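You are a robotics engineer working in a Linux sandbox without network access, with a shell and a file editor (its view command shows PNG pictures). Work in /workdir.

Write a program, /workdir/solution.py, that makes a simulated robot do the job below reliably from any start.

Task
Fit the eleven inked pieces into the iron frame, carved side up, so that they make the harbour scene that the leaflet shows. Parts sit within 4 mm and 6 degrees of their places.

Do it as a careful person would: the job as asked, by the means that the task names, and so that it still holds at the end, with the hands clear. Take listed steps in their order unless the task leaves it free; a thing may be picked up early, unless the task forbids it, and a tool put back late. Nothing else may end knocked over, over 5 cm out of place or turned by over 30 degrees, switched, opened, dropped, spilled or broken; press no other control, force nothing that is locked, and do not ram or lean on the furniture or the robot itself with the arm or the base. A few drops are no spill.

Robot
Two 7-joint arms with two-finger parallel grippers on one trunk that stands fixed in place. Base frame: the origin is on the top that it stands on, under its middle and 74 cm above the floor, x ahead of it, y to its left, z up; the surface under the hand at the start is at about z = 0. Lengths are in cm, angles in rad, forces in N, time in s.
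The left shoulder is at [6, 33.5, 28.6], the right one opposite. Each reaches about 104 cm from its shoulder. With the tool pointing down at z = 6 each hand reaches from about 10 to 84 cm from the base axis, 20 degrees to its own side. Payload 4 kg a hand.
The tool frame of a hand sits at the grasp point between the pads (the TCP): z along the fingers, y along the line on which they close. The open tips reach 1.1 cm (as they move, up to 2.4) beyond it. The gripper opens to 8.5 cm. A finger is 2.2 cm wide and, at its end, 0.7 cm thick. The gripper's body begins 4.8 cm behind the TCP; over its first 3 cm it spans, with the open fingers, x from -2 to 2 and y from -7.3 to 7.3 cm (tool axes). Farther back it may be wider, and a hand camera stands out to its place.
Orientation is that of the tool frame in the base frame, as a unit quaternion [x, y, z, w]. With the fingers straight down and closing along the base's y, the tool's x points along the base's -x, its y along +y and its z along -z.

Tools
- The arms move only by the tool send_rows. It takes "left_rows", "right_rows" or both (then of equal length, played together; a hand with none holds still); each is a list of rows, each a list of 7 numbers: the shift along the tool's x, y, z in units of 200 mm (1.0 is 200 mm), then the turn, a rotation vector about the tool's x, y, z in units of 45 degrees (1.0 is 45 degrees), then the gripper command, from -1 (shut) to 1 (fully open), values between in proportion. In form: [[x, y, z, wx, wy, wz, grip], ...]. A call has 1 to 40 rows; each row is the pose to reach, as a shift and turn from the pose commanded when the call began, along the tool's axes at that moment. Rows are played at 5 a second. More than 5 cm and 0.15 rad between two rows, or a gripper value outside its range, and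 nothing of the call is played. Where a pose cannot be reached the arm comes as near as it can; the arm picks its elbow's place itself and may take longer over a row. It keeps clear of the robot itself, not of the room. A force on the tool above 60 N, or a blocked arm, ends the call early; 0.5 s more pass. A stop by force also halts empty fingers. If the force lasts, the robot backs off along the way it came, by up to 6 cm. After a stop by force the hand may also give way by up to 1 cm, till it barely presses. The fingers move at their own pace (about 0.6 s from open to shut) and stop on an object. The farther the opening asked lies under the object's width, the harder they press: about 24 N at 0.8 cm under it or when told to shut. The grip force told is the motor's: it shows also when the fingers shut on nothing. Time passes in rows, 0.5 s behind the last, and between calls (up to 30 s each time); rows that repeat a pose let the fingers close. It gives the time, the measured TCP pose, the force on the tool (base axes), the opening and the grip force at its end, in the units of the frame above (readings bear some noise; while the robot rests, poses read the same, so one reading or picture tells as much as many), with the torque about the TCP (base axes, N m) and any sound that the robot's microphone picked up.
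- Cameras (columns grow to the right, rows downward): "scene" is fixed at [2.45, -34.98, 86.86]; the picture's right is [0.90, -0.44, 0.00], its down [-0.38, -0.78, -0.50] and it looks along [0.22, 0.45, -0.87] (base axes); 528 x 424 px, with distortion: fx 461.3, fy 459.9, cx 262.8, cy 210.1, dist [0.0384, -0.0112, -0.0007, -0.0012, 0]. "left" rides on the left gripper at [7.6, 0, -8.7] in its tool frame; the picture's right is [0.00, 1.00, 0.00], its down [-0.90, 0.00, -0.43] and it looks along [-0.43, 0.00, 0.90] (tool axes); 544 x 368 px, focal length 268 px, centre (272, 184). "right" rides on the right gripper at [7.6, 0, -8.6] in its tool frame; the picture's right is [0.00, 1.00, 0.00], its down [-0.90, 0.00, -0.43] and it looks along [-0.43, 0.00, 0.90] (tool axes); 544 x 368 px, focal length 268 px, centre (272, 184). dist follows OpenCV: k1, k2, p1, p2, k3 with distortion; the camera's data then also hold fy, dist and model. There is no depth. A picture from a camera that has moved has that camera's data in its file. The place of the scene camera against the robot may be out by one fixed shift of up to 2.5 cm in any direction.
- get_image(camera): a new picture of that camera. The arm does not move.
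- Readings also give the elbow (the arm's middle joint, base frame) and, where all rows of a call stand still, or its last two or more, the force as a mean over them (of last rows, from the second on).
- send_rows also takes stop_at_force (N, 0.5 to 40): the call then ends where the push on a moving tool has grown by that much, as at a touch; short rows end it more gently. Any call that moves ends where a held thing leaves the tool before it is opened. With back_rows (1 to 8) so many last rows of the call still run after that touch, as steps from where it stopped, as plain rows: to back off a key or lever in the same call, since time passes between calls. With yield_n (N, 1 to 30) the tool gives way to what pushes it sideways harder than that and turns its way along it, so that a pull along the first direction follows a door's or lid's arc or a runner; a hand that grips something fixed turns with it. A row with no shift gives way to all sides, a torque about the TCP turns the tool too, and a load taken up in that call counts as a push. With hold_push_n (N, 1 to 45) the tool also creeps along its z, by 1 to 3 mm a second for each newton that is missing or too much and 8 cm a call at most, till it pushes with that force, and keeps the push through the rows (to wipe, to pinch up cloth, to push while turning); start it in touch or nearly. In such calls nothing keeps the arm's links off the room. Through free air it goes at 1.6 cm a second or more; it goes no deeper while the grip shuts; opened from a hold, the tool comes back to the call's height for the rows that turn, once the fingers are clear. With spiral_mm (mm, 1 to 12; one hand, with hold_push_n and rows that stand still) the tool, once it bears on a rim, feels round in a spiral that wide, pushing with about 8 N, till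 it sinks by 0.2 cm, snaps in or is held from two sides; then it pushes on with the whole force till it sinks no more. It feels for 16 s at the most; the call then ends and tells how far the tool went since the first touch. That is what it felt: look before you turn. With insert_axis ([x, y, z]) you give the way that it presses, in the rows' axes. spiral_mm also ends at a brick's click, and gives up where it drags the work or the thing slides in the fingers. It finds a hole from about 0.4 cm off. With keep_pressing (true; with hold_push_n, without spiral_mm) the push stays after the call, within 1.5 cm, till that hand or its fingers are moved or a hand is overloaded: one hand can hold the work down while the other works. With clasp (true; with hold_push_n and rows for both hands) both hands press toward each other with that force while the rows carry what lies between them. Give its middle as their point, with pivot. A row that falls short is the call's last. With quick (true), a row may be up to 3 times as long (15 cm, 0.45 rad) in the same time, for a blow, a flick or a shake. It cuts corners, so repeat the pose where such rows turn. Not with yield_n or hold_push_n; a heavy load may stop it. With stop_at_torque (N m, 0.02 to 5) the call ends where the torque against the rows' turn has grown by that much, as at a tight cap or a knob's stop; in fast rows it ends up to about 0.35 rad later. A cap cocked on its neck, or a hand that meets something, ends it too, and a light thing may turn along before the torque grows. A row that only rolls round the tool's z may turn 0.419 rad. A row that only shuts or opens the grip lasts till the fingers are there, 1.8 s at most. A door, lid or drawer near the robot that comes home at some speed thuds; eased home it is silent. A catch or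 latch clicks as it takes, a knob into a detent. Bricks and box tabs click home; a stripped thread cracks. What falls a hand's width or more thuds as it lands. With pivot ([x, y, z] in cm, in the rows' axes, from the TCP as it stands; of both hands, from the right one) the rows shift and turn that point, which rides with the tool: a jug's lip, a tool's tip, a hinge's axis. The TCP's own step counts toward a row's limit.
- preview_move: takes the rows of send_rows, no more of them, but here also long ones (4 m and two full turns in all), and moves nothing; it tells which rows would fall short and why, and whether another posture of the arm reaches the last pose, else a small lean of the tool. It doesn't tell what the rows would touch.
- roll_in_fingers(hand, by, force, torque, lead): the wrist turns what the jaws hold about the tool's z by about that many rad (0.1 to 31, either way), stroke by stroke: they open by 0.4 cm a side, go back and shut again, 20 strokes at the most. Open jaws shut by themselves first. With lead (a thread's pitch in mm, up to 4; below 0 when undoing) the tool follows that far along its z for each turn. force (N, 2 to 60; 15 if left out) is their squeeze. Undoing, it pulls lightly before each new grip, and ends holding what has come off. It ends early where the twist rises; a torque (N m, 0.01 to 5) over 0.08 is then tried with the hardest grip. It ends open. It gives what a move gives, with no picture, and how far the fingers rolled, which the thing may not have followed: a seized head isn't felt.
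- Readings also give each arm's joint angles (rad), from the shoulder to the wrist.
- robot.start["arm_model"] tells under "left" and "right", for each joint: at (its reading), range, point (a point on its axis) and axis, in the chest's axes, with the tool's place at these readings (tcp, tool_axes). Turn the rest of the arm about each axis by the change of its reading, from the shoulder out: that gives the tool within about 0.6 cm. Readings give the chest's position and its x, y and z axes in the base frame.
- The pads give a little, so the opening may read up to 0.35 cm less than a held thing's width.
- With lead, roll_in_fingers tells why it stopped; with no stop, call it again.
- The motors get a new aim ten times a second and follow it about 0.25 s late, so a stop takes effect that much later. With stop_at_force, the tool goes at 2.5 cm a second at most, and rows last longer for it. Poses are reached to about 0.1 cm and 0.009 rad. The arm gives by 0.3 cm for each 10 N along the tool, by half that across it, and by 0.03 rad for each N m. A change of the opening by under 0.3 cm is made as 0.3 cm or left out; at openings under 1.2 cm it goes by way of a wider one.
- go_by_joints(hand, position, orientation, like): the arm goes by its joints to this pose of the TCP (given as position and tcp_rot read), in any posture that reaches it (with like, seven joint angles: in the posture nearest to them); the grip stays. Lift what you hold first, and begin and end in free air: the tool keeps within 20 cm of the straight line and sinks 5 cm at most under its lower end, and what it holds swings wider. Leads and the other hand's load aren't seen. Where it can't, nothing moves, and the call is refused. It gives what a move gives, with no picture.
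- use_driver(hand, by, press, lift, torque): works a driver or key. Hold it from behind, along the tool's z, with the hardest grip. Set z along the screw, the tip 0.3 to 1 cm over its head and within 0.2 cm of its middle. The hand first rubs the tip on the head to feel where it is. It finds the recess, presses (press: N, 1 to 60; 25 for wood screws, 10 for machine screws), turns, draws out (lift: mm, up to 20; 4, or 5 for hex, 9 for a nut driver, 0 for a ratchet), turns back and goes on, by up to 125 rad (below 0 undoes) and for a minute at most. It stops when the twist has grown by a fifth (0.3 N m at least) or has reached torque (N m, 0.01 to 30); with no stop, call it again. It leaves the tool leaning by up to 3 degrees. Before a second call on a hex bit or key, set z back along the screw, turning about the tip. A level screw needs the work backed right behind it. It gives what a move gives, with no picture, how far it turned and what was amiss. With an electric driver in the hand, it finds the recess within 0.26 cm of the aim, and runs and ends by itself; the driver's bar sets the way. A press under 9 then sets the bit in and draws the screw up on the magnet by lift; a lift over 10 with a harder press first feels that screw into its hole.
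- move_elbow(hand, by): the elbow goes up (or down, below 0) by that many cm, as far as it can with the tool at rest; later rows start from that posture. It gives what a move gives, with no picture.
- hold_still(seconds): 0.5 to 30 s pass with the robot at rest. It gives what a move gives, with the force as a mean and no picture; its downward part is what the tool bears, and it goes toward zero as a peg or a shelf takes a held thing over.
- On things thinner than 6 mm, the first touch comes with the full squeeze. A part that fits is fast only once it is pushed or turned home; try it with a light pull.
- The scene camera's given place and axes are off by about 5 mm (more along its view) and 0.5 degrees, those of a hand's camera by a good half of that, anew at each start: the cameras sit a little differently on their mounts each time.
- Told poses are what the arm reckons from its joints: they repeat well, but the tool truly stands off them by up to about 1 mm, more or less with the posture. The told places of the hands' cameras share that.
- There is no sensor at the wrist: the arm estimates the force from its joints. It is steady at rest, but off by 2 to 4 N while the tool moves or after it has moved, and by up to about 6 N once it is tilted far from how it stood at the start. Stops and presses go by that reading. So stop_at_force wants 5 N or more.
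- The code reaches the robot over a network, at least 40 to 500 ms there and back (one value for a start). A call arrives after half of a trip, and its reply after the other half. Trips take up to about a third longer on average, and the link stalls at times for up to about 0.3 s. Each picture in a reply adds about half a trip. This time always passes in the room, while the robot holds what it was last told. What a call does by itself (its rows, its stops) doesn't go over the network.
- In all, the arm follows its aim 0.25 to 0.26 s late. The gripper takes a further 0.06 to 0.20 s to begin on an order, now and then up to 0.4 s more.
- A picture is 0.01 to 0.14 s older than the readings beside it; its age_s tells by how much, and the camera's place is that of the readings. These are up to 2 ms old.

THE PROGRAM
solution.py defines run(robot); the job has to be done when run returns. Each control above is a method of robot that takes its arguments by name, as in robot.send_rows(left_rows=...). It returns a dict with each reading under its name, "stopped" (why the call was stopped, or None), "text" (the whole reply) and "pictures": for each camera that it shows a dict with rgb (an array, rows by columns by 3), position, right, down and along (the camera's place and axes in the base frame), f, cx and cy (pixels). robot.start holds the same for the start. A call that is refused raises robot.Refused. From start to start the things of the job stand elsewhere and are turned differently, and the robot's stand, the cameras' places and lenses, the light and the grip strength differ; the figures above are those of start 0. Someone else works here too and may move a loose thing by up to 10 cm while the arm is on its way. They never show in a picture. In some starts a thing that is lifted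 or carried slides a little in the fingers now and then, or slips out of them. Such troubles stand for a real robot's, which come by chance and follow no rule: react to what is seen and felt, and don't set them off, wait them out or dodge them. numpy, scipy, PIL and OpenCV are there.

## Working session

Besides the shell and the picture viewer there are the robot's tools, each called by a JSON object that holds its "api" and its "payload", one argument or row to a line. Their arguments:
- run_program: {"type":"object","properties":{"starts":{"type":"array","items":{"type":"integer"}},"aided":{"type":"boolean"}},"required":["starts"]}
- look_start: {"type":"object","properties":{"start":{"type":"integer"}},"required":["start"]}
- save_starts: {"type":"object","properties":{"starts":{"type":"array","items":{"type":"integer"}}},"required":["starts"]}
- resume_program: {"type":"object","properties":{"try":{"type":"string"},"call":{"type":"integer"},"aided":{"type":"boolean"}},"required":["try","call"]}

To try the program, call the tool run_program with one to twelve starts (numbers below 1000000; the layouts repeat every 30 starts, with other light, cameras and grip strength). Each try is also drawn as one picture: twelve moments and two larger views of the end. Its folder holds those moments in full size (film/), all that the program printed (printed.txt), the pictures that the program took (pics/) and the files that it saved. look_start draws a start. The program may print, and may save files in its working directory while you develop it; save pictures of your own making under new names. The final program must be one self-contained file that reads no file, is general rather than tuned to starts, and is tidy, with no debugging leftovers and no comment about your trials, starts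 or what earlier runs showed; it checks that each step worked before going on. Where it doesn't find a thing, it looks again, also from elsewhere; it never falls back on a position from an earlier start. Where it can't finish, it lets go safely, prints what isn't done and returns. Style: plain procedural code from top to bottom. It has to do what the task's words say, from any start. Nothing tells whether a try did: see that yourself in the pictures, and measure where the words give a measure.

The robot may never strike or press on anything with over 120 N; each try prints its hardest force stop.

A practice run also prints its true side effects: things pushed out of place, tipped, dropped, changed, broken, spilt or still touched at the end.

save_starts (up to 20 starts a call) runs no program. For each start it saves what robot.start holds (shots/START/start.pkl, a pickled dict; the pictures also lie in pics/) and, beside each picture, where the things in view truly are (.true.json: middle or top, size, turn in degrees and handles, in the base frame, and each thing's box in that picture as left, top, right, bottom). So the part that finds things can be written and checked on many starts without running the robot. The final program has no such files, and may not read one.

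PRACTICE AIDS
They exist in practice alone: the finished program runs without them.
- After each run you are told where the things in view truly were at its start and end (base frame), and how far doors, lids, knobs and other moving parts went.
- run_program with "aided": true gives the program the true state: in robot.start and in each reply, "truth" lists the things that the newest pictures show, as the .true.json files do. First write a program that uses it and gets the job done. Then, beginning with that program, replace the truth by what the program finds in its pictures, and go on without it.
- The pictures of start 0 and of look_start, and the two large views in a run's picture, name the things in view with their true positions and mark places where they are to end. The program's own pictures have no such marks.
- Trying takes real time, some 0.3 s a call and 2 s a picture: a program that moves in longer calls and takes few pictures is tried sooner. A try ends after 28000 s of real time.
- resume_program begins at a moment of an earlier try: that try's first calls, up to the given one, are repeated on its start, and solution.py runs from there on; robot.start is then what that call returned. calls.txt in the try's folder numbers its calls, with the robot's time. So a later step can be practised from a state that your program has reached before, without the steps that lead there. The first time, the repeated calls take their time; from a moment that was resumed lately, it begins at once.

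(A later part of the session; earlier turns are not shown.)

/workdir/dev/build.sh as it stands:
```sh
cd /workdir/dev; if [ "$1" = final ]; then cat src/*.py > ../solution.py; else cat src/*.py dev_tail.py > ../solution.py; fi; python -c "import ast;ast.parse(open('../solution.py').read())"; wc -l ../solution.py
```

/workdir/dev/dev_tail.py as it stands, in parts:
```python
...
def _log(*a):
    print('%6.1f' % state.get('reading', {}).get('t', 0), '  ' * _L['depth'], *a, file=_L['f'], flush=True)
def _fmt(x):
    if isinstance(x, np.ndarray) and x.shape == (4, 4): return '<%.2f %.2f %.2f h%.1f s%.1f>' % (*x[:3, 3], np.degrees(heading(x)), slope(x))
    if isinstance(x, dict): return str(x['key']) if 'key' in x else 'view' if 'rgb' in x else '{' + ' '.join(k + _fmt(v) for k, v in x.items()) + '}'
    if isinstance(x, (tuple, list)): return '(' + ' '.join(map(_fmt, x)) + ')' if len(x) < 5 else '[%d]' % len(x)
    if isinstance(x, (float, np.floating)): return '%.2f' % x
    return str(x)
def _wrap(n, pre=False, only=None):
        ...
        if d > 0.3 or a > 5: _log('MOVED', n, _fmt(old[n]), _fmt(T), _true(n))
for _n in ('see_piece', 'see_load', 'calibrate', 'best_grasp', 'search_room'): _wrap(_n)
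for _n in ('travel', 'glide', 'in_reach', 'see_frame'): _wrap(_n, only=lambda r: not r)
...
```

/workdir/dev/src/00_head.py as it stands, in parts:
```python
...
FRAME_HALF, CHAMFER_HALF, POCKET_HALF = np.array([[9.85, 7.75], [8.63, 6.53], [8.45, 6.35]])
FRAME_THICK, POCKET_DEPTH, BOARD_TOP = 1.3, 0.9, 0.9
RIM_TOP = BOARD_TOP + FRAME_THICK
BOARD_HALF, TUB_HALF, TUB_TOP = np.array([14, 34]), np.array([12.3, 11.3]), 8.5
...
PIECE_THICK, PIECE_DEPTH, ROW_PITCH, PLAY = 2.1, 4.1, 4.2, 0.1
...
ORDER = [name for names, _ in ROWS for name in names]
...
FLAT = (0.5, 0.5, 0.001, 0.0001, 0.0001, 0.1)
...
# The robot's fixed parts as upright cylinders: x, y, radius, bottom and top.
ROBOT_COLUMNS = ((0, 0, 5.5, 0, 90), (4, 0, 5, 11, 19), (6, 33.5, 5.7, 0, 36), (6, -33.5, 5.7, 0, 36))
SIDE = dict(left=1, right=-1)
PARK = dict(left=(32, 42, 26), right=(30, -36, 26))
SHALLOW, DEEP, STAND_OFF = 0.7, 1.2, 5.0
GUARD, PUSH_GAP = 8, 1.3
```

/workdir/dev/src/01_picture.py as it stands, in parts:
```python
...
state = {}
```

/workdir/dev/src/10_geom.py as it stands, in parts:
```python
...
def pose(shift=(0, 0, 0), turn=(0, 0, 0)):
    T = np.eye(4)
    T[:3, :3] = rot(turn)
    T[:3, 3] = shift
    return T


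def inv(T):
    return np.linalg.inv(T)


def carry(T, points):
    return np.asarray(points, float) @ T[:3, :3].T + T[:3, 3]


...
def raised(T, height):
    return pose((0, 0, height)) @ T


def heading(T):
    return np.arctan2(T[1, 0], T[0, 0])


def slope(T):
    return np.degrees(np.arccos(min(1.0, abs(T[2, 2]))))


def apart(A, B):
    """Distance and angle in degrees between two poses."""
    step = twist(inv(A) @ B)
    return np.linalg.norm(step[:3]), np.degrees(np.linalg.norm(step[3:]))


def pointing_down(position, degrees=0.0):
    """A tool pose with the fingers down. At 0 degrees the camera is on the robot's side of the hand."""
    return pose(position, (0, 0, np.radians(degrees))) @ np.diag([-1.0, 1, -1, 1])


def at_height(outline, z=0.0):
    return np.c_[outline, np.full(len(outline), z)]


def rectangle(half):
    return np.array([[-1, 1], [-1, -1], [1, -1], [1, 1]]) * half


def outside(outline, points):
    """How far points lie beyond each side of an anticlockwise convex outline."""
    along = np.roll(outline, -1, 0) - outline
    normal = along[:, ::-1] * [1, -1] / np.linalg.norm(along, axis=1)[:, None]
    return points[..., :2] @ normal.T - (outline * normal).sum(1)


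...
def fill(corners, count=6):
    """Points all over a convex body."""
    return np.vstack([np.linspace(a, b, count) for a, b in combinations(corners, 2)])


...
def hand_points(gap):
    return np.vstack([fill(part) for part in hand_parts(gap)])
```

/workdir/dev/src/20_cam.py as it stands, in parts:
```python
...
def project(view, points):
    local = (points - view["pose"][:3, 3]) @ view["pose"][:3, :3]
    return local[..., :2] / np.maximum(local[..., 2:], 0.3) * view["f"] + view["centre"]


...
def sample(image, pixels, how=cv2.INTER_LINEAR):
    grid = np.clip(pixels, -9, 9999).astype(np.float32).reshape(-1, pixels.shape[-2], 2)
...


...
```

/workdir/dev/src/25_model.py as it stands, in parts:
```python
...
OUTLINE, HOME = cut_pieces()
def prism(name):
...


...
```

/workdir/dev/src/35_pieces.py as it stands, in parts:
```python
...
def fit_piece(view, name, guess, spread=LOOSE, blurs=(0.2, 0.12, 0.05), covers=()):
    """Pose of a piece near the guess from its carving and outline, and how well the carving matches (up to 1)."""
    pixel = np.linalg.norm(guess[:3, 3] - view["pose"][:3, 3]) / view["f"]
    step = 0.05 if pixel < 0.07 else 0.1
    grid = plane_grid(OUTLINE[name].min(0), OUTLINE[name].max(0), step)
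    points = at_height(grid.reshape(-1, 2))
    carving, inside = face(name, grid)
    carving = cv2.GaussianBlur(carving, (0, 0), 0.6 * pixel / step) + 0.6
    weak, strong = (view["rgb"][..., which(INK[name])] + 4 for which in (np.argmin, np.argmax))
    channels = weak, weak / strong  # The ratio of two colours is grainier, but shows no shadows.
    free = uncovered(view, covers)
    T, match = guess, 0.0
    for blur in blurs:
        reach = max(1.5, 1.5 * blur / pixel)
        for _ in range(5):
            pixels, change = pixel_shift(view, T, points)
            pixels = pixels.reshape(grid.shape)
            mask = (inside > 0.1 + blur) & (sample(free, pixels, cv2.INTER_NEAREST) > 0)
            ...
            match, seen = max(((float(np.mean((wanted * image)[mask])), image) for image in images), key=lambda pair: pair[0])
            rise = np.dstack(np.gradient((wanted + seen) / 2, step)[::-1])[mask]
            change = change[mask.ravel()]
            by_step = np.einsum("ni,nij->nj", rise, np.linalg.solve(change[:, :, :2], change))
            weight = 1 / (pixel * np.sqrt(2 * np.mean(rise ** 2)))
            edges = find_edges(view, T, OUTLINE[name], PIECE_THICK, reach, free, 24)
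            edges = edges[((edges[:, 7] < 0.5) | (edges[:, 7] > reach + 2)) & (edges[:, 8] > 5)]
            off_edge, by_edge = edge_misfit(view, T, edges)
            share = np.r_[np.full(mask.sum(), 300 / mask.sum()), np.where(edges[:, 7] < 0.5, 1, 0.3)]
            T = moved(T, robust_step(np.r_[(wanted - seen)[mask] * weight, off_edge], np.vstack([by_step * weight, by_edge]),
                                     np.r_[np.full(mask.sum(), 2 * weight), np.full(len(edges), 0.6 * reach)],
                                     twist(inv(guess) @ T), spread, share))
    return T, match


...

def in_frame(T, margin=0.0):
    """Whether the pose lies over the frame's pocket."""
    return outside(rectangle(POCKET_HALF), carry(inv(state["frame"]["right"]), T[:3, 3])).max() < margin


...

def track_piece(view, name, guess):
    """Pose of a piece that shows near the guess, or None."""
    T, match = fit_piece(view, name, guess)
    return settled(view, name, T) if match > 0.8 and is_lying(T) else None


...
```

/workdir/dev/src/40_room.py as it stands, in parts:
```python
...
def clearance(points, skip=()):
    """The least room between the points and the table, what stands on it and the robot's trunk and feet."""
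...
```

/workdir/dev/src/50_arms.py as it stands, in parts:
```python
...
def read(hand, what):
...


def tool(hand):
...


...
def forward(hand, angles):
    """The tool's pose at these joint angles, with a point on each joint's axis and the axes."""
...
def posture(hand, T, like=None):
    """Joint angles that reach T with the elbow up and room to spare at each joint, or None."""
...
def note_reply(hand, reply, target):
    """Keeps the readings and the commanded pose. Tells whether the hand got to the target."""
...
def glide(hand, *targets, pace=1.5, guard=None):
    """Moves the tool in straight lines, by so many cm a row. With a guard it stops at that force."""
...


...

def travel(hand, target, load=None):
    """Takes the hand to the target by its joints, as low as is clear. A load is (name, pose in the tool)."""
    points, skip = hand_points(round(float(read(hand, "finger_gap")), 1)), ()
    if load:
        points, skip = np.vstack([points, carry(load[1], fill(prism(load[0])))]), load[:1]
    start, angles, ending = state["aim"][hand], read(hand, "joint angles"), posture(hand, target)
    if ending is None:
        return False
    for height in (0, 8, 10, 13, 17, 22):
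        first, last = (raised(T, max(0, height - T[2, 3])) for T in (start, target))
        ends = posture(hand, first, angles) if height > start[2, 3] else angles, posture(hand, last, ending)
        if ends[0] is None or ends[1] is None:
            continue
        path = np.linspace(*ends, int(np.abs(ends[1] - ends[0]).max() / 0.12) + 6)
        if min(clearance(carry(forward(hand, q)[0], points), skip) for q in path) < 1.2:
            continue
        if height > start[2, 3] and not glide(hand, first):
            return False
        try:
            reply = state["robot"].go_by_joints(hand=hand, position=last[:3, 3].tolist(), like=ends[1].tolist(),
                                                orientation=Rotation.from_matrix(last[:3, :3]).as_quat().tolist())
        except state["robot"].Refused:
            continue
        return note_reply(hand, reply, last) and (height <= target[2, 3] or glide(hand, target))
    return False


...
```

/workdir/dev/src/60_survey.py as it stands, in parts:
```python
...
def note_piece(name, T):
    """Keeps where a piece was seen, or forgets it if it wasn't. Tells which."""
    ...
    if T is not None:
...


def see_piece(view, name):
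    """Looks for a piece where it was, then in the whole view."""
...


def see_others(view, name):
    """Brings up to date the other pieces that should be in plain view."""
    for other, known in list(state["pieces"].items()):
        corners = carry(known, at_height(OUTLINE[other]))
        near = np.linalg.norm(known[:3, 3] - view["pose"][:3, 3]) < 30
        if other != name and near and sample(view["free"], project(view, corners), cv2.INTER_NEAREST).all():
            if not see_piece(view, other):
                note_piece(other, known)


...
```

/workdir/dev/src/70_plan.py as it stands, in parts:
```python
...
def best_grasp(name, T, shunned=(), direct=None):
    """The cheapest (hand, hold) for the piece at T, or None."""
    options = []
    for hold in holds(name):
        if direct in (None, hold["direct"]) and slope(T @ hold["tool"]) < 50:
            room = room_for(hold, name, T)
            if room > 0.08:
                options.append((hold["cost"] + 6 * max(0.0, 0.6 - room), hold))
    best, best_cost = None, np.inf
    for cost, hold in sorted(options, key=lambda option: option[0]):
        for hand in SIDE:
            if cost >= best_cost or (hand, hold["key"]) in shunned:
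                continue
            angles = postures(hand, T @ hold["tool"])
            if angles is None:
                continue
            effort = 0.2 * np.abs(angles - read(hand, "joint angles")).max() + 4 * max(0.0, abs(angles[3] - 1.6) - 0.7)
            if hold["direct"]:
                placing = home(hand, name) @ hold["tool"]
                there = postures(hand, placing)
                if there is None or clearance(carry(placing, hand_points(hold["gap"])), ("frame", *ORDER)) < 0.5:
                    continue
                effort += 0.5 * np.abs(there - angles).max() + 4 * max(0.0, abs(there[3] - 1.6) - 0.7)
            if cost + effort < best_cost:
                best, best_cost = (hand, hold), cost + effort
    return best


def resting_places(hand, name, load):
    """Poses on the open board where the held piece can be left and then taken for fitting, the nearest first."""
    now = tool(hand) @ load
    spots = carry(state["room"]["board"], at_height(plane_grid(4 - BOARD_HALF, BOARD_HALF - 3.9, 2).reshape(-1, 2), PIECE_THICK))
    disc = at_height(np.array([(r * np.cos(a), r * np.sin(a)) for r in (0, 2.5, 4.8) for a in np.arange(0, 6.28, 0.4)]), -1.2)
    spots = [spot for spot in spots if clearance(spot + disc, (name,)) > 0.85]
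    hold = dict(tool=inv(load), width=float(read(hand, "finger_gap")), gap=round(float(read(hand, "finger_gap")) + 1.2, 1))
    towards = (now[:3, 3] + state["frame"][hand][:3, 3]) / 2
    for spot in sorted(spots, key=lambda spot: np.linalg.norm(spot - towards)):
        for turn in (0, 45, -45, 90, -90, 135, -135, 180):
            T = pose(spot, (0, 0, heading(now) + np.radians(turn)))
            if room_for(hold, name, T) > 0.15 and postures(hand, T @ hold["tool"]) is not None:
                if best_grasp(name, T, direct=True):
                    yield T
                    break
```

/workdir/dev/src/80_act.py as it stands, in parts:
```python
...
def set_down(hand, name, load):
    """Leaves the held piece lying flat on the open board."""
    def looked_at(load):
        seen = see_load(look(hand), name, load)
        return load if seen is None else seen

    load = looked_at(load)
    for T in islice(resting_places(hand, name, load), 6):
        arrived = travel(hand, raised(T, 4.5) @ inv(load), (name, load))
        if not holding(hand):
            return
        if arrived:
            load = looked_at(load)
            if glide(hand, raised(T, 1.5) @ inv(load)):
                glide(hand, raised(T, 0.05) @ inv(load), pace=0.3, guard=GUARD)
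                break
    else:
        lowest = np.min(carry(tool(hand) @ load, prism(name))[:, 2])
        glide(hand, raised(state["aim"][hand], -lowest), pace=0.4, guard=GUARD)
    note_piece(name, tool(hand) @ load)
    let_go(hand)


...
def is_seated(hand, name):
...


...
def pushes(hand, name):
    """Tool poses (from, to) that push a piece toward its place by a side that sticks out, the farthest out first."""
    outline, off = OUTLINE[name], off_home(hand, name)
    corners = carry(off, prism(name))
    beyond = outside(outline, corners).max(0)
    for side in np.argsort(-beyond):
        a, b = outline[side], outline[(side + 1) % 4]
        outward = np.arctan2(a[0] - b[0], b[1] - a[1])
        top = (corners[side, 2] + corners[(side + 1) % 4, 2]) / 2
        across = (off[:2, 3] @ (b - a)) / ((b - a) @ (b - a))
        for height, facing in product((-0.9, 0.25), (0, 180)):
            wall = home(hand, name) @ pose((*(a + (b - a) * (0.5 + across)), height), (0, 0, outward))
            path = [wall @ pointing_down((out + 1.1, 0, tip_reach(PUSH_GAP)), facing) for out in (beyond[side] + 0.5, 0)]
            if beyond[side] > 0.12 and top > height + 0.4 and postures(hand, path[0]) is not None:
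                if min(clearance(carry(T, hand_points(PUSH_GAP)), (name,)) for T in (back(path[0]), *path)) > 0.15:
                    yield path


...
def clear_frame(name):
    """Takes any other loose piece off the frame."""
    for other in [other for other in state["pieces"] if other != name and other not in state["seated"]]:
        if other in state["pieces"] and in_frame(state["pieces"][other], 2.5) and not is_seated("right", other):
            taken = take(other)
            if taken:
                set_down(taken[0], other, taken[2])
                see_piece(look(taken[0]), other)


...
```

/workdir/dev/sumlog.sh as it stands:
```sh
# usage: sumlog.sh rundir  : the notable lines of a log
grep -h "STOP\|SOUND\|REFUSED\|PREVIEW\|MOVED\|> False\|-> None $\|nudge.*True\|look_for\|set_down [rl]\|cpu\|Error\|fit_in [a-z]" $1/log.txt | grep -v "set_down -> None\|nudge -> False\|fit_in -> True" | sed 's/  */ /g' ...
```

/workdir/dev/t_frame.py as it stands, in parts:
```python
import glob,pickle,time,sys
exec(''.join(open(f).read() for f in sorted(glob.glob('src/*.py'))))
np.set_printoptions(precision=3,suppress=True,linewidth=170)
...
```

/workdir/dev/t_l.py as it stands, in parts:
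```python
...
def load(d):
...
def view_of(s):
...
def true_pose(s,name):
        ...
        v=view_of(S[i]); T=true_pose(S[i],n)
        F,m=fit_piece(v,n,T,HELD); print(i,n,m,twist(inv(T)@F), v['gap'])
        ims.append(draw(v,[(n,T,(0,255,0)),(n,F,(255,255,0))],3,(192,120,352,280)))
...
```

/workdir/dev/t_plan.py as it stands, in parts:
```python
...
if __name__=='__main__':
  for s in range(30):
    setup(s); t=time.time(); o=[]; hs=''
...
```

View /workdir/dev/a.png

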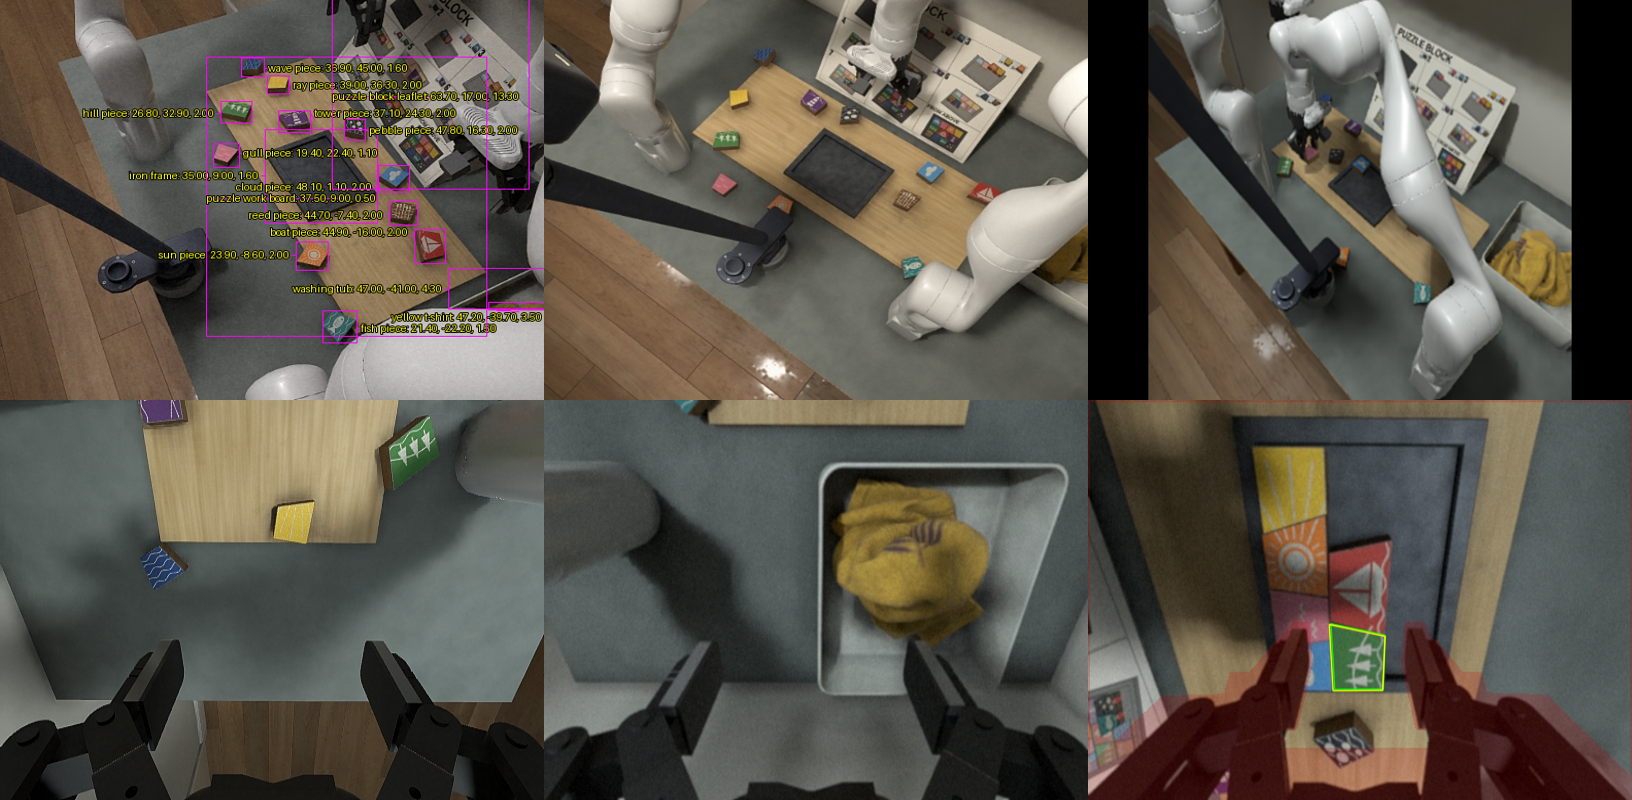

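```bash
cd /workdir/dev; cat > t_b2.py <<'E'
import t_frame,collections
src=''.join(open(f).read() for f in sorted(t_frame.glob.glob('src/*.py')))
import t_l
from t_l import *
def items():
    for d in sorted(glob.glob('../runs/009_*'))+['../runs/008_start5']:
        S=load(d)[:150]; seen=collections.Counter()
        for i,s in enumerate(S):
            if i<20: continue
            v=view_of(s)
            for t in s['truth']:
                if not t['name'].endswith(' piece') or t['tilt']>0: continue
                n=t['name'][:-6]; T=true_pose(s,n); z=[a for a in(2.1,3.0,3.4) if abs(a-T[2,3])<.08]
                if not z: continue
                T[2,3]=z[0]; r=np.linalg.norm(T[:3,3]-v['pose'][:3,3]); p=project(v,carry(T,at_height(OUTLINE[n])))
                if r>22 or p.min()<5 or p[:,0].max()>538 or p[:,1].max()>362: continue
                if sample(v['free'],p[None],cv2.INTER_NEAREST).min()==0: continue
                if seen[n,v['hand']]>=2: continue
                seen[n,v['hand']]+=1
                yield d[8:],i,v,n,T,r
I=list(items()); print(len(I))
for label,reps in (('base',[]),('lin',[('channels = weak, weak / strong','channels = (weak/100)**2, (weak / strong)**2')]),
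                   ('log',[('channels = weak, weak / strong','channels = weak**.3, (weak / strong)**.3')]),
                   ('edges',[('300 / mask.sum()','60 / mask.sum()')]),
                   ('blur',[('0.6 * pixel / step','1.1 * pixel / step')])):
    s=src
    for a,b in reps: assert a in s; s=s.replace(a,b)
    g={}; exec(s,g); R=[]
    for d,i,v,n,T,r in I:
        F,m=g['fit_piece'](v,n,T); R.append((d,v['hand'],n,m,F[2,3]-T[2,3],slope(F)))
    R=[x for x in R if x[3]>.8]; a=np.array([x[3:] for x in R])
    print(label,len(R),'match %.3f dz %.3f sd %.3f max %.2f min %.2f slope %.2f max %.1f'%(a[:,0].mean(),a[:,1].mean(),a[:,1].std(),a[:,1].max(),a[:,1].min(),a[:,2].mean(),a[:,2].max()))
    for key in (lambda x:x[0][9:]+x[1][0],lambda x:x[2]):
        print('   ',' '.join('%s %.2f'%(k,np.mean([x[4] for x in R if key(x)==k])) for k in sorted(set(map(key,R)))))
E
time python t_b2.py
```

```text
185
base 173 match 0.968 dz 0.108 sd 0.094 max 0.43 min -0.15 slope 0.76 max 3.0
    0l 0.05 0r 0.14 13l 0.11 13r 0.10 24l 0.01 24r 0.14 25l 0.13 25r 0.11 5l 0.15 5r 0.14
    boat 0.20 cloud 0.06 fish 0.12 gull 0.11 hill 0.17 pebble 0.08 ray 0.11 reed 0.08 sun 0.13 tower 0.01 wave 0.07
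lin 173 match 0.967 dz 0.102 sd 0.093 max 0.43 min -0.16 slope 0.76 max 2.9
    0l 0.04 0r 0.14 13l 0.10 13r 0.10 24l 0.01 24r 0.13 25l 0.12 25r 0.11 5l 0.14 5r 0.13
    boat 0.19 cloud 0.02 fish 0.12 gull 0.11 hill 0.17 pebble 0.08 ray 0.10 reed 0.08 sun 0.13 tower 0.01 wave 0.07
log 173 match 0.965 dz 0.116 sd 0.095 max 0.47 min -0.12 slope 0.76 max 3.0
    0l 0.05 0r 0.15 13l 0.11 13r 0.11 24l 0.02 24r 0.15 25l 0.14 25r 0.12 5l 0.17 5r 0.14
    boat 0.21 cloud 0.11 fish 0.12 gull 0.12 hill 0.18 pebble 0.08 ray 0.11 reed 0.08 sun 0.13 tower 0.02 wave 0.07
edges 173 match 0.961 dz 0.157 sd 0.132 max 0.73 min -0.12 slope 1.05 max 6.6
    0l 0.14 0r 0.17 13l 0.18 13r 0.16 24l 0.09 24r 0.12 25l 0.18 25r 0.14 5l 0.21 5r 0.17
    boat 0.23 cloud 0.14 fish 0.17 gull 0.13 hill 0.22 pebble 0.09 ray 0.13 reed 0.15 sun 0.16 tower 0.08 wave 0.24
blur 173 match 0.972 dz 0.082 sd 0.098 max 0.40 min -0.22 slope 0.81 max 3.5
    0l 0.03 0r 0.10 13l 0.09 13r 0.08 24l -0.02 24r 0.12 25l 0.10 25r 0.09 5l 0.13 5r 0.11
    boat 0.18 cloud -0.02 fish 0.11 gull 0.06 hill 0.16 pebble 0.05 ray 0.09 reed 0.08 sun 0.09 tower 0.01 wave 0.06
real	1m14.787s
user	1m13.264s
sys	0m0.477s
```

```bash
cd /workdir/dev; cat > ed.py <<'E'
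def sub(f,a,b):
    f=f if '/' in f or f.startswith('dev_') else 'src/'+f
    s=open(f).read(); assert s.count(a)==1,(f,a,s.count(a)); open(f,'w').write(s.replace(a,b))
def cut(f,a,z,b):
    """replace from a up to (not including) z"""
    f='src/'+f; s=open(f).read(); i=s.index(a); j=s.index(z,i) if z else len(s); open(f,'w').write(s[:i]+b+s[j:])
E
python - <<'E'
from ed import *
sub('35_pieces.py','0.6 * pixel / step','0.9 * pixel / step')
cut('35_pieces.py','def in_frame','def track_piece','''def beyond(T, half, point):
    """How far a point lies outside the rectangle at T, seen from above."""
    return outside(rectangle(half), carry(inv(T), point)).max()


def grounds(point):
    """The heights of the surfaces that may be under this point."""
    pocket, frame = (beyond(state["frame"]["right"], half, point) for half in (POCKET_HALF, FRAME_HALF))
    board = beyond(state["room"]["board"], BOARD_HALF, point)
    fits = {RIM_TOP - POCKET_DEPTH: pocket < 0.5, RIM_TOP: pocket > -0.5 and frame < 0.5,
            BOARD_TOP: frame > -0.5 and board < 0.7, 0: frame > -0.5 and board > -0.7}
    return [height for height in fits if fits[height]]


def settled(view, name, T):
    """Makes the pose of a piece more exact by resting it on the known height of what it lies on."""
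    flat = slope(T) < 5
    corners = carry(T, prism(name))
    foot = carry(T, (0, 0, -PIECE_THICK)) if flat else corners[corners[:, 2].argmin()]
    drop = min((height - foot[2] for height in grounds(foot)), key=lambda drop: abs(drop + 0.1))
    if not -0.7 < drop < 0.45:
        return T
    ray = T[:3, 3] - view["pose"][:3, 3]
    T = pose(ray * drop / ray[2]) @ T
    return fit_piece(view, name, pose(T[:3, 3], (0, 0, heading(T))), FLAT, (0.05,))[0] if flat else T


''')
sub('80_act.py','''        if other in state["pieces"] and in_frame(state["pieces"][other], 2.5) and not is_seated("right", other):
''','''        T = state["pieces"].get(other)
        if T is not None and beyond(state["frame"]["right"], POCKET_HALF, T[:3, 3]) < 2.5 and not is_seated("right", other):
''')
sub('10_geom.py','''np.arccos(min(1.0, abs(T[2, 2])))''','''np.arccos(np.clip(T[2, 2], -1, 1))''')
sub('70_plan.py','slope(T @ hold["tool"]) < 50','slope(T @ hold["tool"]) > 130')
sub('10_geom.py','''def slope(T):
''','''def slope(T):
    """Degrees between the z axis of a pose and straight up."""
''')
sub('80_act.py','''    beyond = outside(outline, corners).max(0)
    for side in np.argsort(-beyond):''','''    excess = outside(outline, corners).max(0)
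    for side in np.argsort(-excess):''')
sub('80_act.py','(beyond[side] + 0.5, 0)','(excess[side] + 0.5, 0)')
sub('80_act.py','if beyond[side] > 0.12','if excess[side] > 0.12')
sub('00_head.py','''ROBOT_COLUMNS = ((0, 0, 5.5, 0, 90), (4, 0, 5, 11, 19), (6, 33.5, 5.7, 0, 36), (6, -33.5, 5.7, 0, 36))
''','''ROBOT_COLUMNS = ((0, 0, 5.3, 0, 8), (0, 0, 2.8, 0, 90), (2.5, 0, 3.2, 8.3, 11), (5.8, 1.2, 1.8, 8.3, 11),
                 (5.8, -1.2, 1.8, 8.3, 11), (6, 33.5, 5.7, 0, 36), (6, -33.5, 5.7, 0, 36))
''')
sub('00_head.py','''PARK = dict(left=(32, 42, 26), right=(30, -36, 26))
''','''PARK = dict(left=(32, 42, 26), right=(30, -36, 26))
FAR_PARK = dict(left=(24, 60, 26), right=(44, -41, 26))
''')
cut('50_arms.py','def travel','\0' if 0 else None,'''def ways_to(hand, target, load):
    """Ways by the joints to the target, as (room, first pose, last pose, last angles), the lowest clear one first."""
    points, skip = hand_points(round(float(read(hand, "finger_gap")), 1)), ()
    if load:
        points, skip = np.vstack([points, carry(load[1], fill(prism(load[0])))]), load[:1]
    start, angles, ending = state["aim"][hand], read(hand, "joint angles"), posture(hand, target)
    tight = []
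    for height in (0, 8, 10, 13, 17, 22) if ending is not None else ():
        first, last = (raised(T, max(0, height - T[2, 3])) for T in (start, target))
        ends = posture(hand, first, angles) if height > start[2, 3] else angles, posture(hand, last, ending)
        if ends[0] is None or ends[1] is None or 0 < height <= min(start[2, 3], target[2, 3]):
            continue
        path = [forward(hand, q)[0] for q in np.linspace(*ends, int(np.abs(ends[1] - ends[0]).max() / 0.1) + 8)]
        path += [raised(T, share * (end[2, 3] - T[2, 3])) for T, end in ((start, first), (target, last)) for share in (0.3, 0.7)]
        room = min(clearance(carry(T, points), skip) for T in path)
        if room > 1.2:
            yield room, first, last, ends[1]
        elif room > 0.4:
            tight.append((room, first, last, ends[1]))
    yield from sorted(tight, key=lambda way: -way[0])


def travel(hand, target, load=None):
    """Takes the hand to the target, as low as is clear. A load is (name, pose in the tool)."""
    for _, first, last, angles in islice(ways_to(hand, target, load), 3):
        if apart(first, state["aim"][hand])[0] > 0.1 and not glide(hand, first):
            return False
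        try:
            reply = state["robot"].go_by_joints(hand=hand, position=last[:3, 3].tolist(), like=angles.tolist(),
                                                orientation=Rotation.from_matrix(last[:3, :3]).as_quat().tolist())
        except state["robot"].Refused:
            continue
        return note_reply(hand, reply, last) and (apart(last, target)[0] < 0.1 or glide(hand, target))
    return False


def park(hand, places=PARK):
    rest = pointing_down(places[hand], 90 * SIDE[hand])
    return apart(tool(hand), rest)[0] < 1 or travel(hand, rest)


def make_way(hand, target):
    """Parks the other hand, farther off if this one is to work near it."""
    other = "left" if hand == "right" else "right"
    near = target[1, 3] * SIDE[other] > 18 or apart(tool(other), pointing_down(FAR_PARK[other]))[0] < 1
    return near and park(other, FAR_PARK) or park(other)


def bring(hand, target):
    """Takes an empty hand to the target, after the other one has made way."""
    return make_way(hand, target) and travel(hand, target)
''')
sub('80_act.py','''        arrived = travel(hand, raised(T, 4.5)''','''        arrived = make_way(hand, T) and travel(hand, raised(T, 4.5)''')
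sub('60_survey.py','''        near = np.linalg.norm(known[:3, 3] - view["pose"][:3, 3]) < 30
        if other != name and near and sample(view["free"], project(view, corners), cv2.INTER_NEAREST).all():
            if not see_piece(view, other):
                note_piece(other, known)
''','''        distance = np.linalg.norm(known[:3, 3] - view["pose"][:3, 3])
        if other != name and distance < 32 and sample(view["free"], project(view, corners), cv2.INTER_NEAREST).all():
            if not see_piece(view, other) or distance > 21 and apart(state["pieces"][other], known)[0] < 0.6:
                note_piece(other, known)
''')
sub('70_plan.py','''    for spot in sorted(spots, key=lambda spot: np.linalg.norm(spot - towards)):
''','''    for spot in sorted(spots, key=lambda spot: np.linalg.norm(spot - towards))[:60]:
''')
sub('dev_tail.py',"for _n in ('see_piece', 'see_load', 'calibrate', 'best_grasp', 'search_room'): _wrap(_n)","""for _n in ('see_piece', 'see_load', 'calibrate', 'search_room'): _wrap(_n)
_bg = best_grasp
def best_grasp(name, T, shunned=(), direct=None):
    r = _bg(name, T, shunned, direct)
    if direct is None: _log('best_grasp', name, _fmt(T), len(shunned), '->', _fmt(r))
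    return r""")
sub('dev_tail.py',"np.degrees(heading(x)), slope(x))","np.degrees(heading(x)), slope(x) if slope(x) < 115 else slope(x) - 180)")
E
sed -i 's/grep -v "set_down -> None/grep -v "REFUSED go_by\\|set_down -> None/' sumlog.sh
grep -n "slope(" src/*.py; sh build.sh; sed -i 's/for s in range(30)/for s in map(int,sys.argv[1:])/' t_plan.py; python t_plan.py 13 24 25 26 21
```

```text
src/10_geom.py:39:def slope(T):
src/35_pieces.py:93:    return 1.6 < T[2, 3] < 6.2 and slope(T) < 50
src/35_pieces.py:112:    flat = slope(T) < 5
src/70_plan.py:51:        if direct in (None, hold["direct"]) and slope(T @ hold["tool"]) > 130:
src/80_act.py:37:    if hold["direct"] and slope(T) < 0.5:
src/80_act.py:111:    return np.hypot(*off[:2, 3]) < 0.35 and abs(off[2, 3]) < 0.1 and slope(off) < 1 and abs(heading(off)) < 0.08
1343 ../solution.py
13 rrrrrrlrllr sun[10.  4.] ('r', (270, 1.2, -12, 0), 0.7) fish[ 15. -27.] ('l', (90, 1.2, -12, 0), 0.7) 8
24 lrrlrrlrllr gull[12. 26.] ('r', (180, 1.2, -12, 0), 0.7) sun[10.  0.] ('r', (0, 1.2, 24, 0), 0.5) ray[30. 40.] ('l', (0, 1.2, 12, 0), 0.7) hill[17. 34.] ('r', (180, 1.2, -12, 12), 0.3) 9
25 lrlrrrrrllr sun[ 27. -20.] ('l', (0, 1.2, 0, 0), 0.9) ray[30. 25.] ('r', (180, 1.2, 0, 0), 0.9) hill[17. 23.] ('r', (0, 1.2, -12, 0), 0.6) boat[ 32. -33.] ('r', (90, 1.2, 12, 0), 0.7) 9
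26 rrllrrlrllr hill[23. 37.] ('r', (180, 1.2, 12, 0), 0.6) 8
21 rrlllrlrllr gull[17. 23.] ('r', (180, 1.2, 12, 0), 0.6) hill[28. 35.] ('l', (180, 1.2, 12, 0), 0.7) wave[33. 46.] ('l', (180, 1.2, 0, 0), 0.7) 8
```

```bash
cd /workdir/dev; python - <<'E'
from ed import *
sub('00_head.py','(5.8, 1.2, 1.8, 8.3, 11)','(5.6, 1.3, 1.7, 8.3, 11)')
sub('00_head.py','(5.8, -1.2, 1.8, 8.3, 11)','(5.6, -1.3, 1.7, 8.3, 11)')
sub('70_plan.py','hand_points(hold["gap"])), ("frame", *ORDER)) < 0.5','hand_points(PIECE_DEPTH + 0.7)), ("frame", *ORDER)) < 0.3')
E
sh build.sh; python t_plan.py 25 26 21
```

```text
1343 ../solution.py
25 lrlrrrrrllr hill[17. 23.] ('r', (0, 1.2, -12, 0), 0.6) boat[ 32. -33.] ('r', (90, 1.2, 12, 0), 0.7) 8
26 rrllrrlrllr hill[23. 37.] ('r', (180, 1.2, 12, 0), 0.6) 8
21 rrlllrlrllr gull[17. 23.] ('r', (180, 1.2, 12, 0), 0.6) hill[28. 35.] ('l', (180, 1.2, 12, 0), 0.7) wave[33. 46.] ('l', (180, 1.2, 0, 0), 0.7) 8
```

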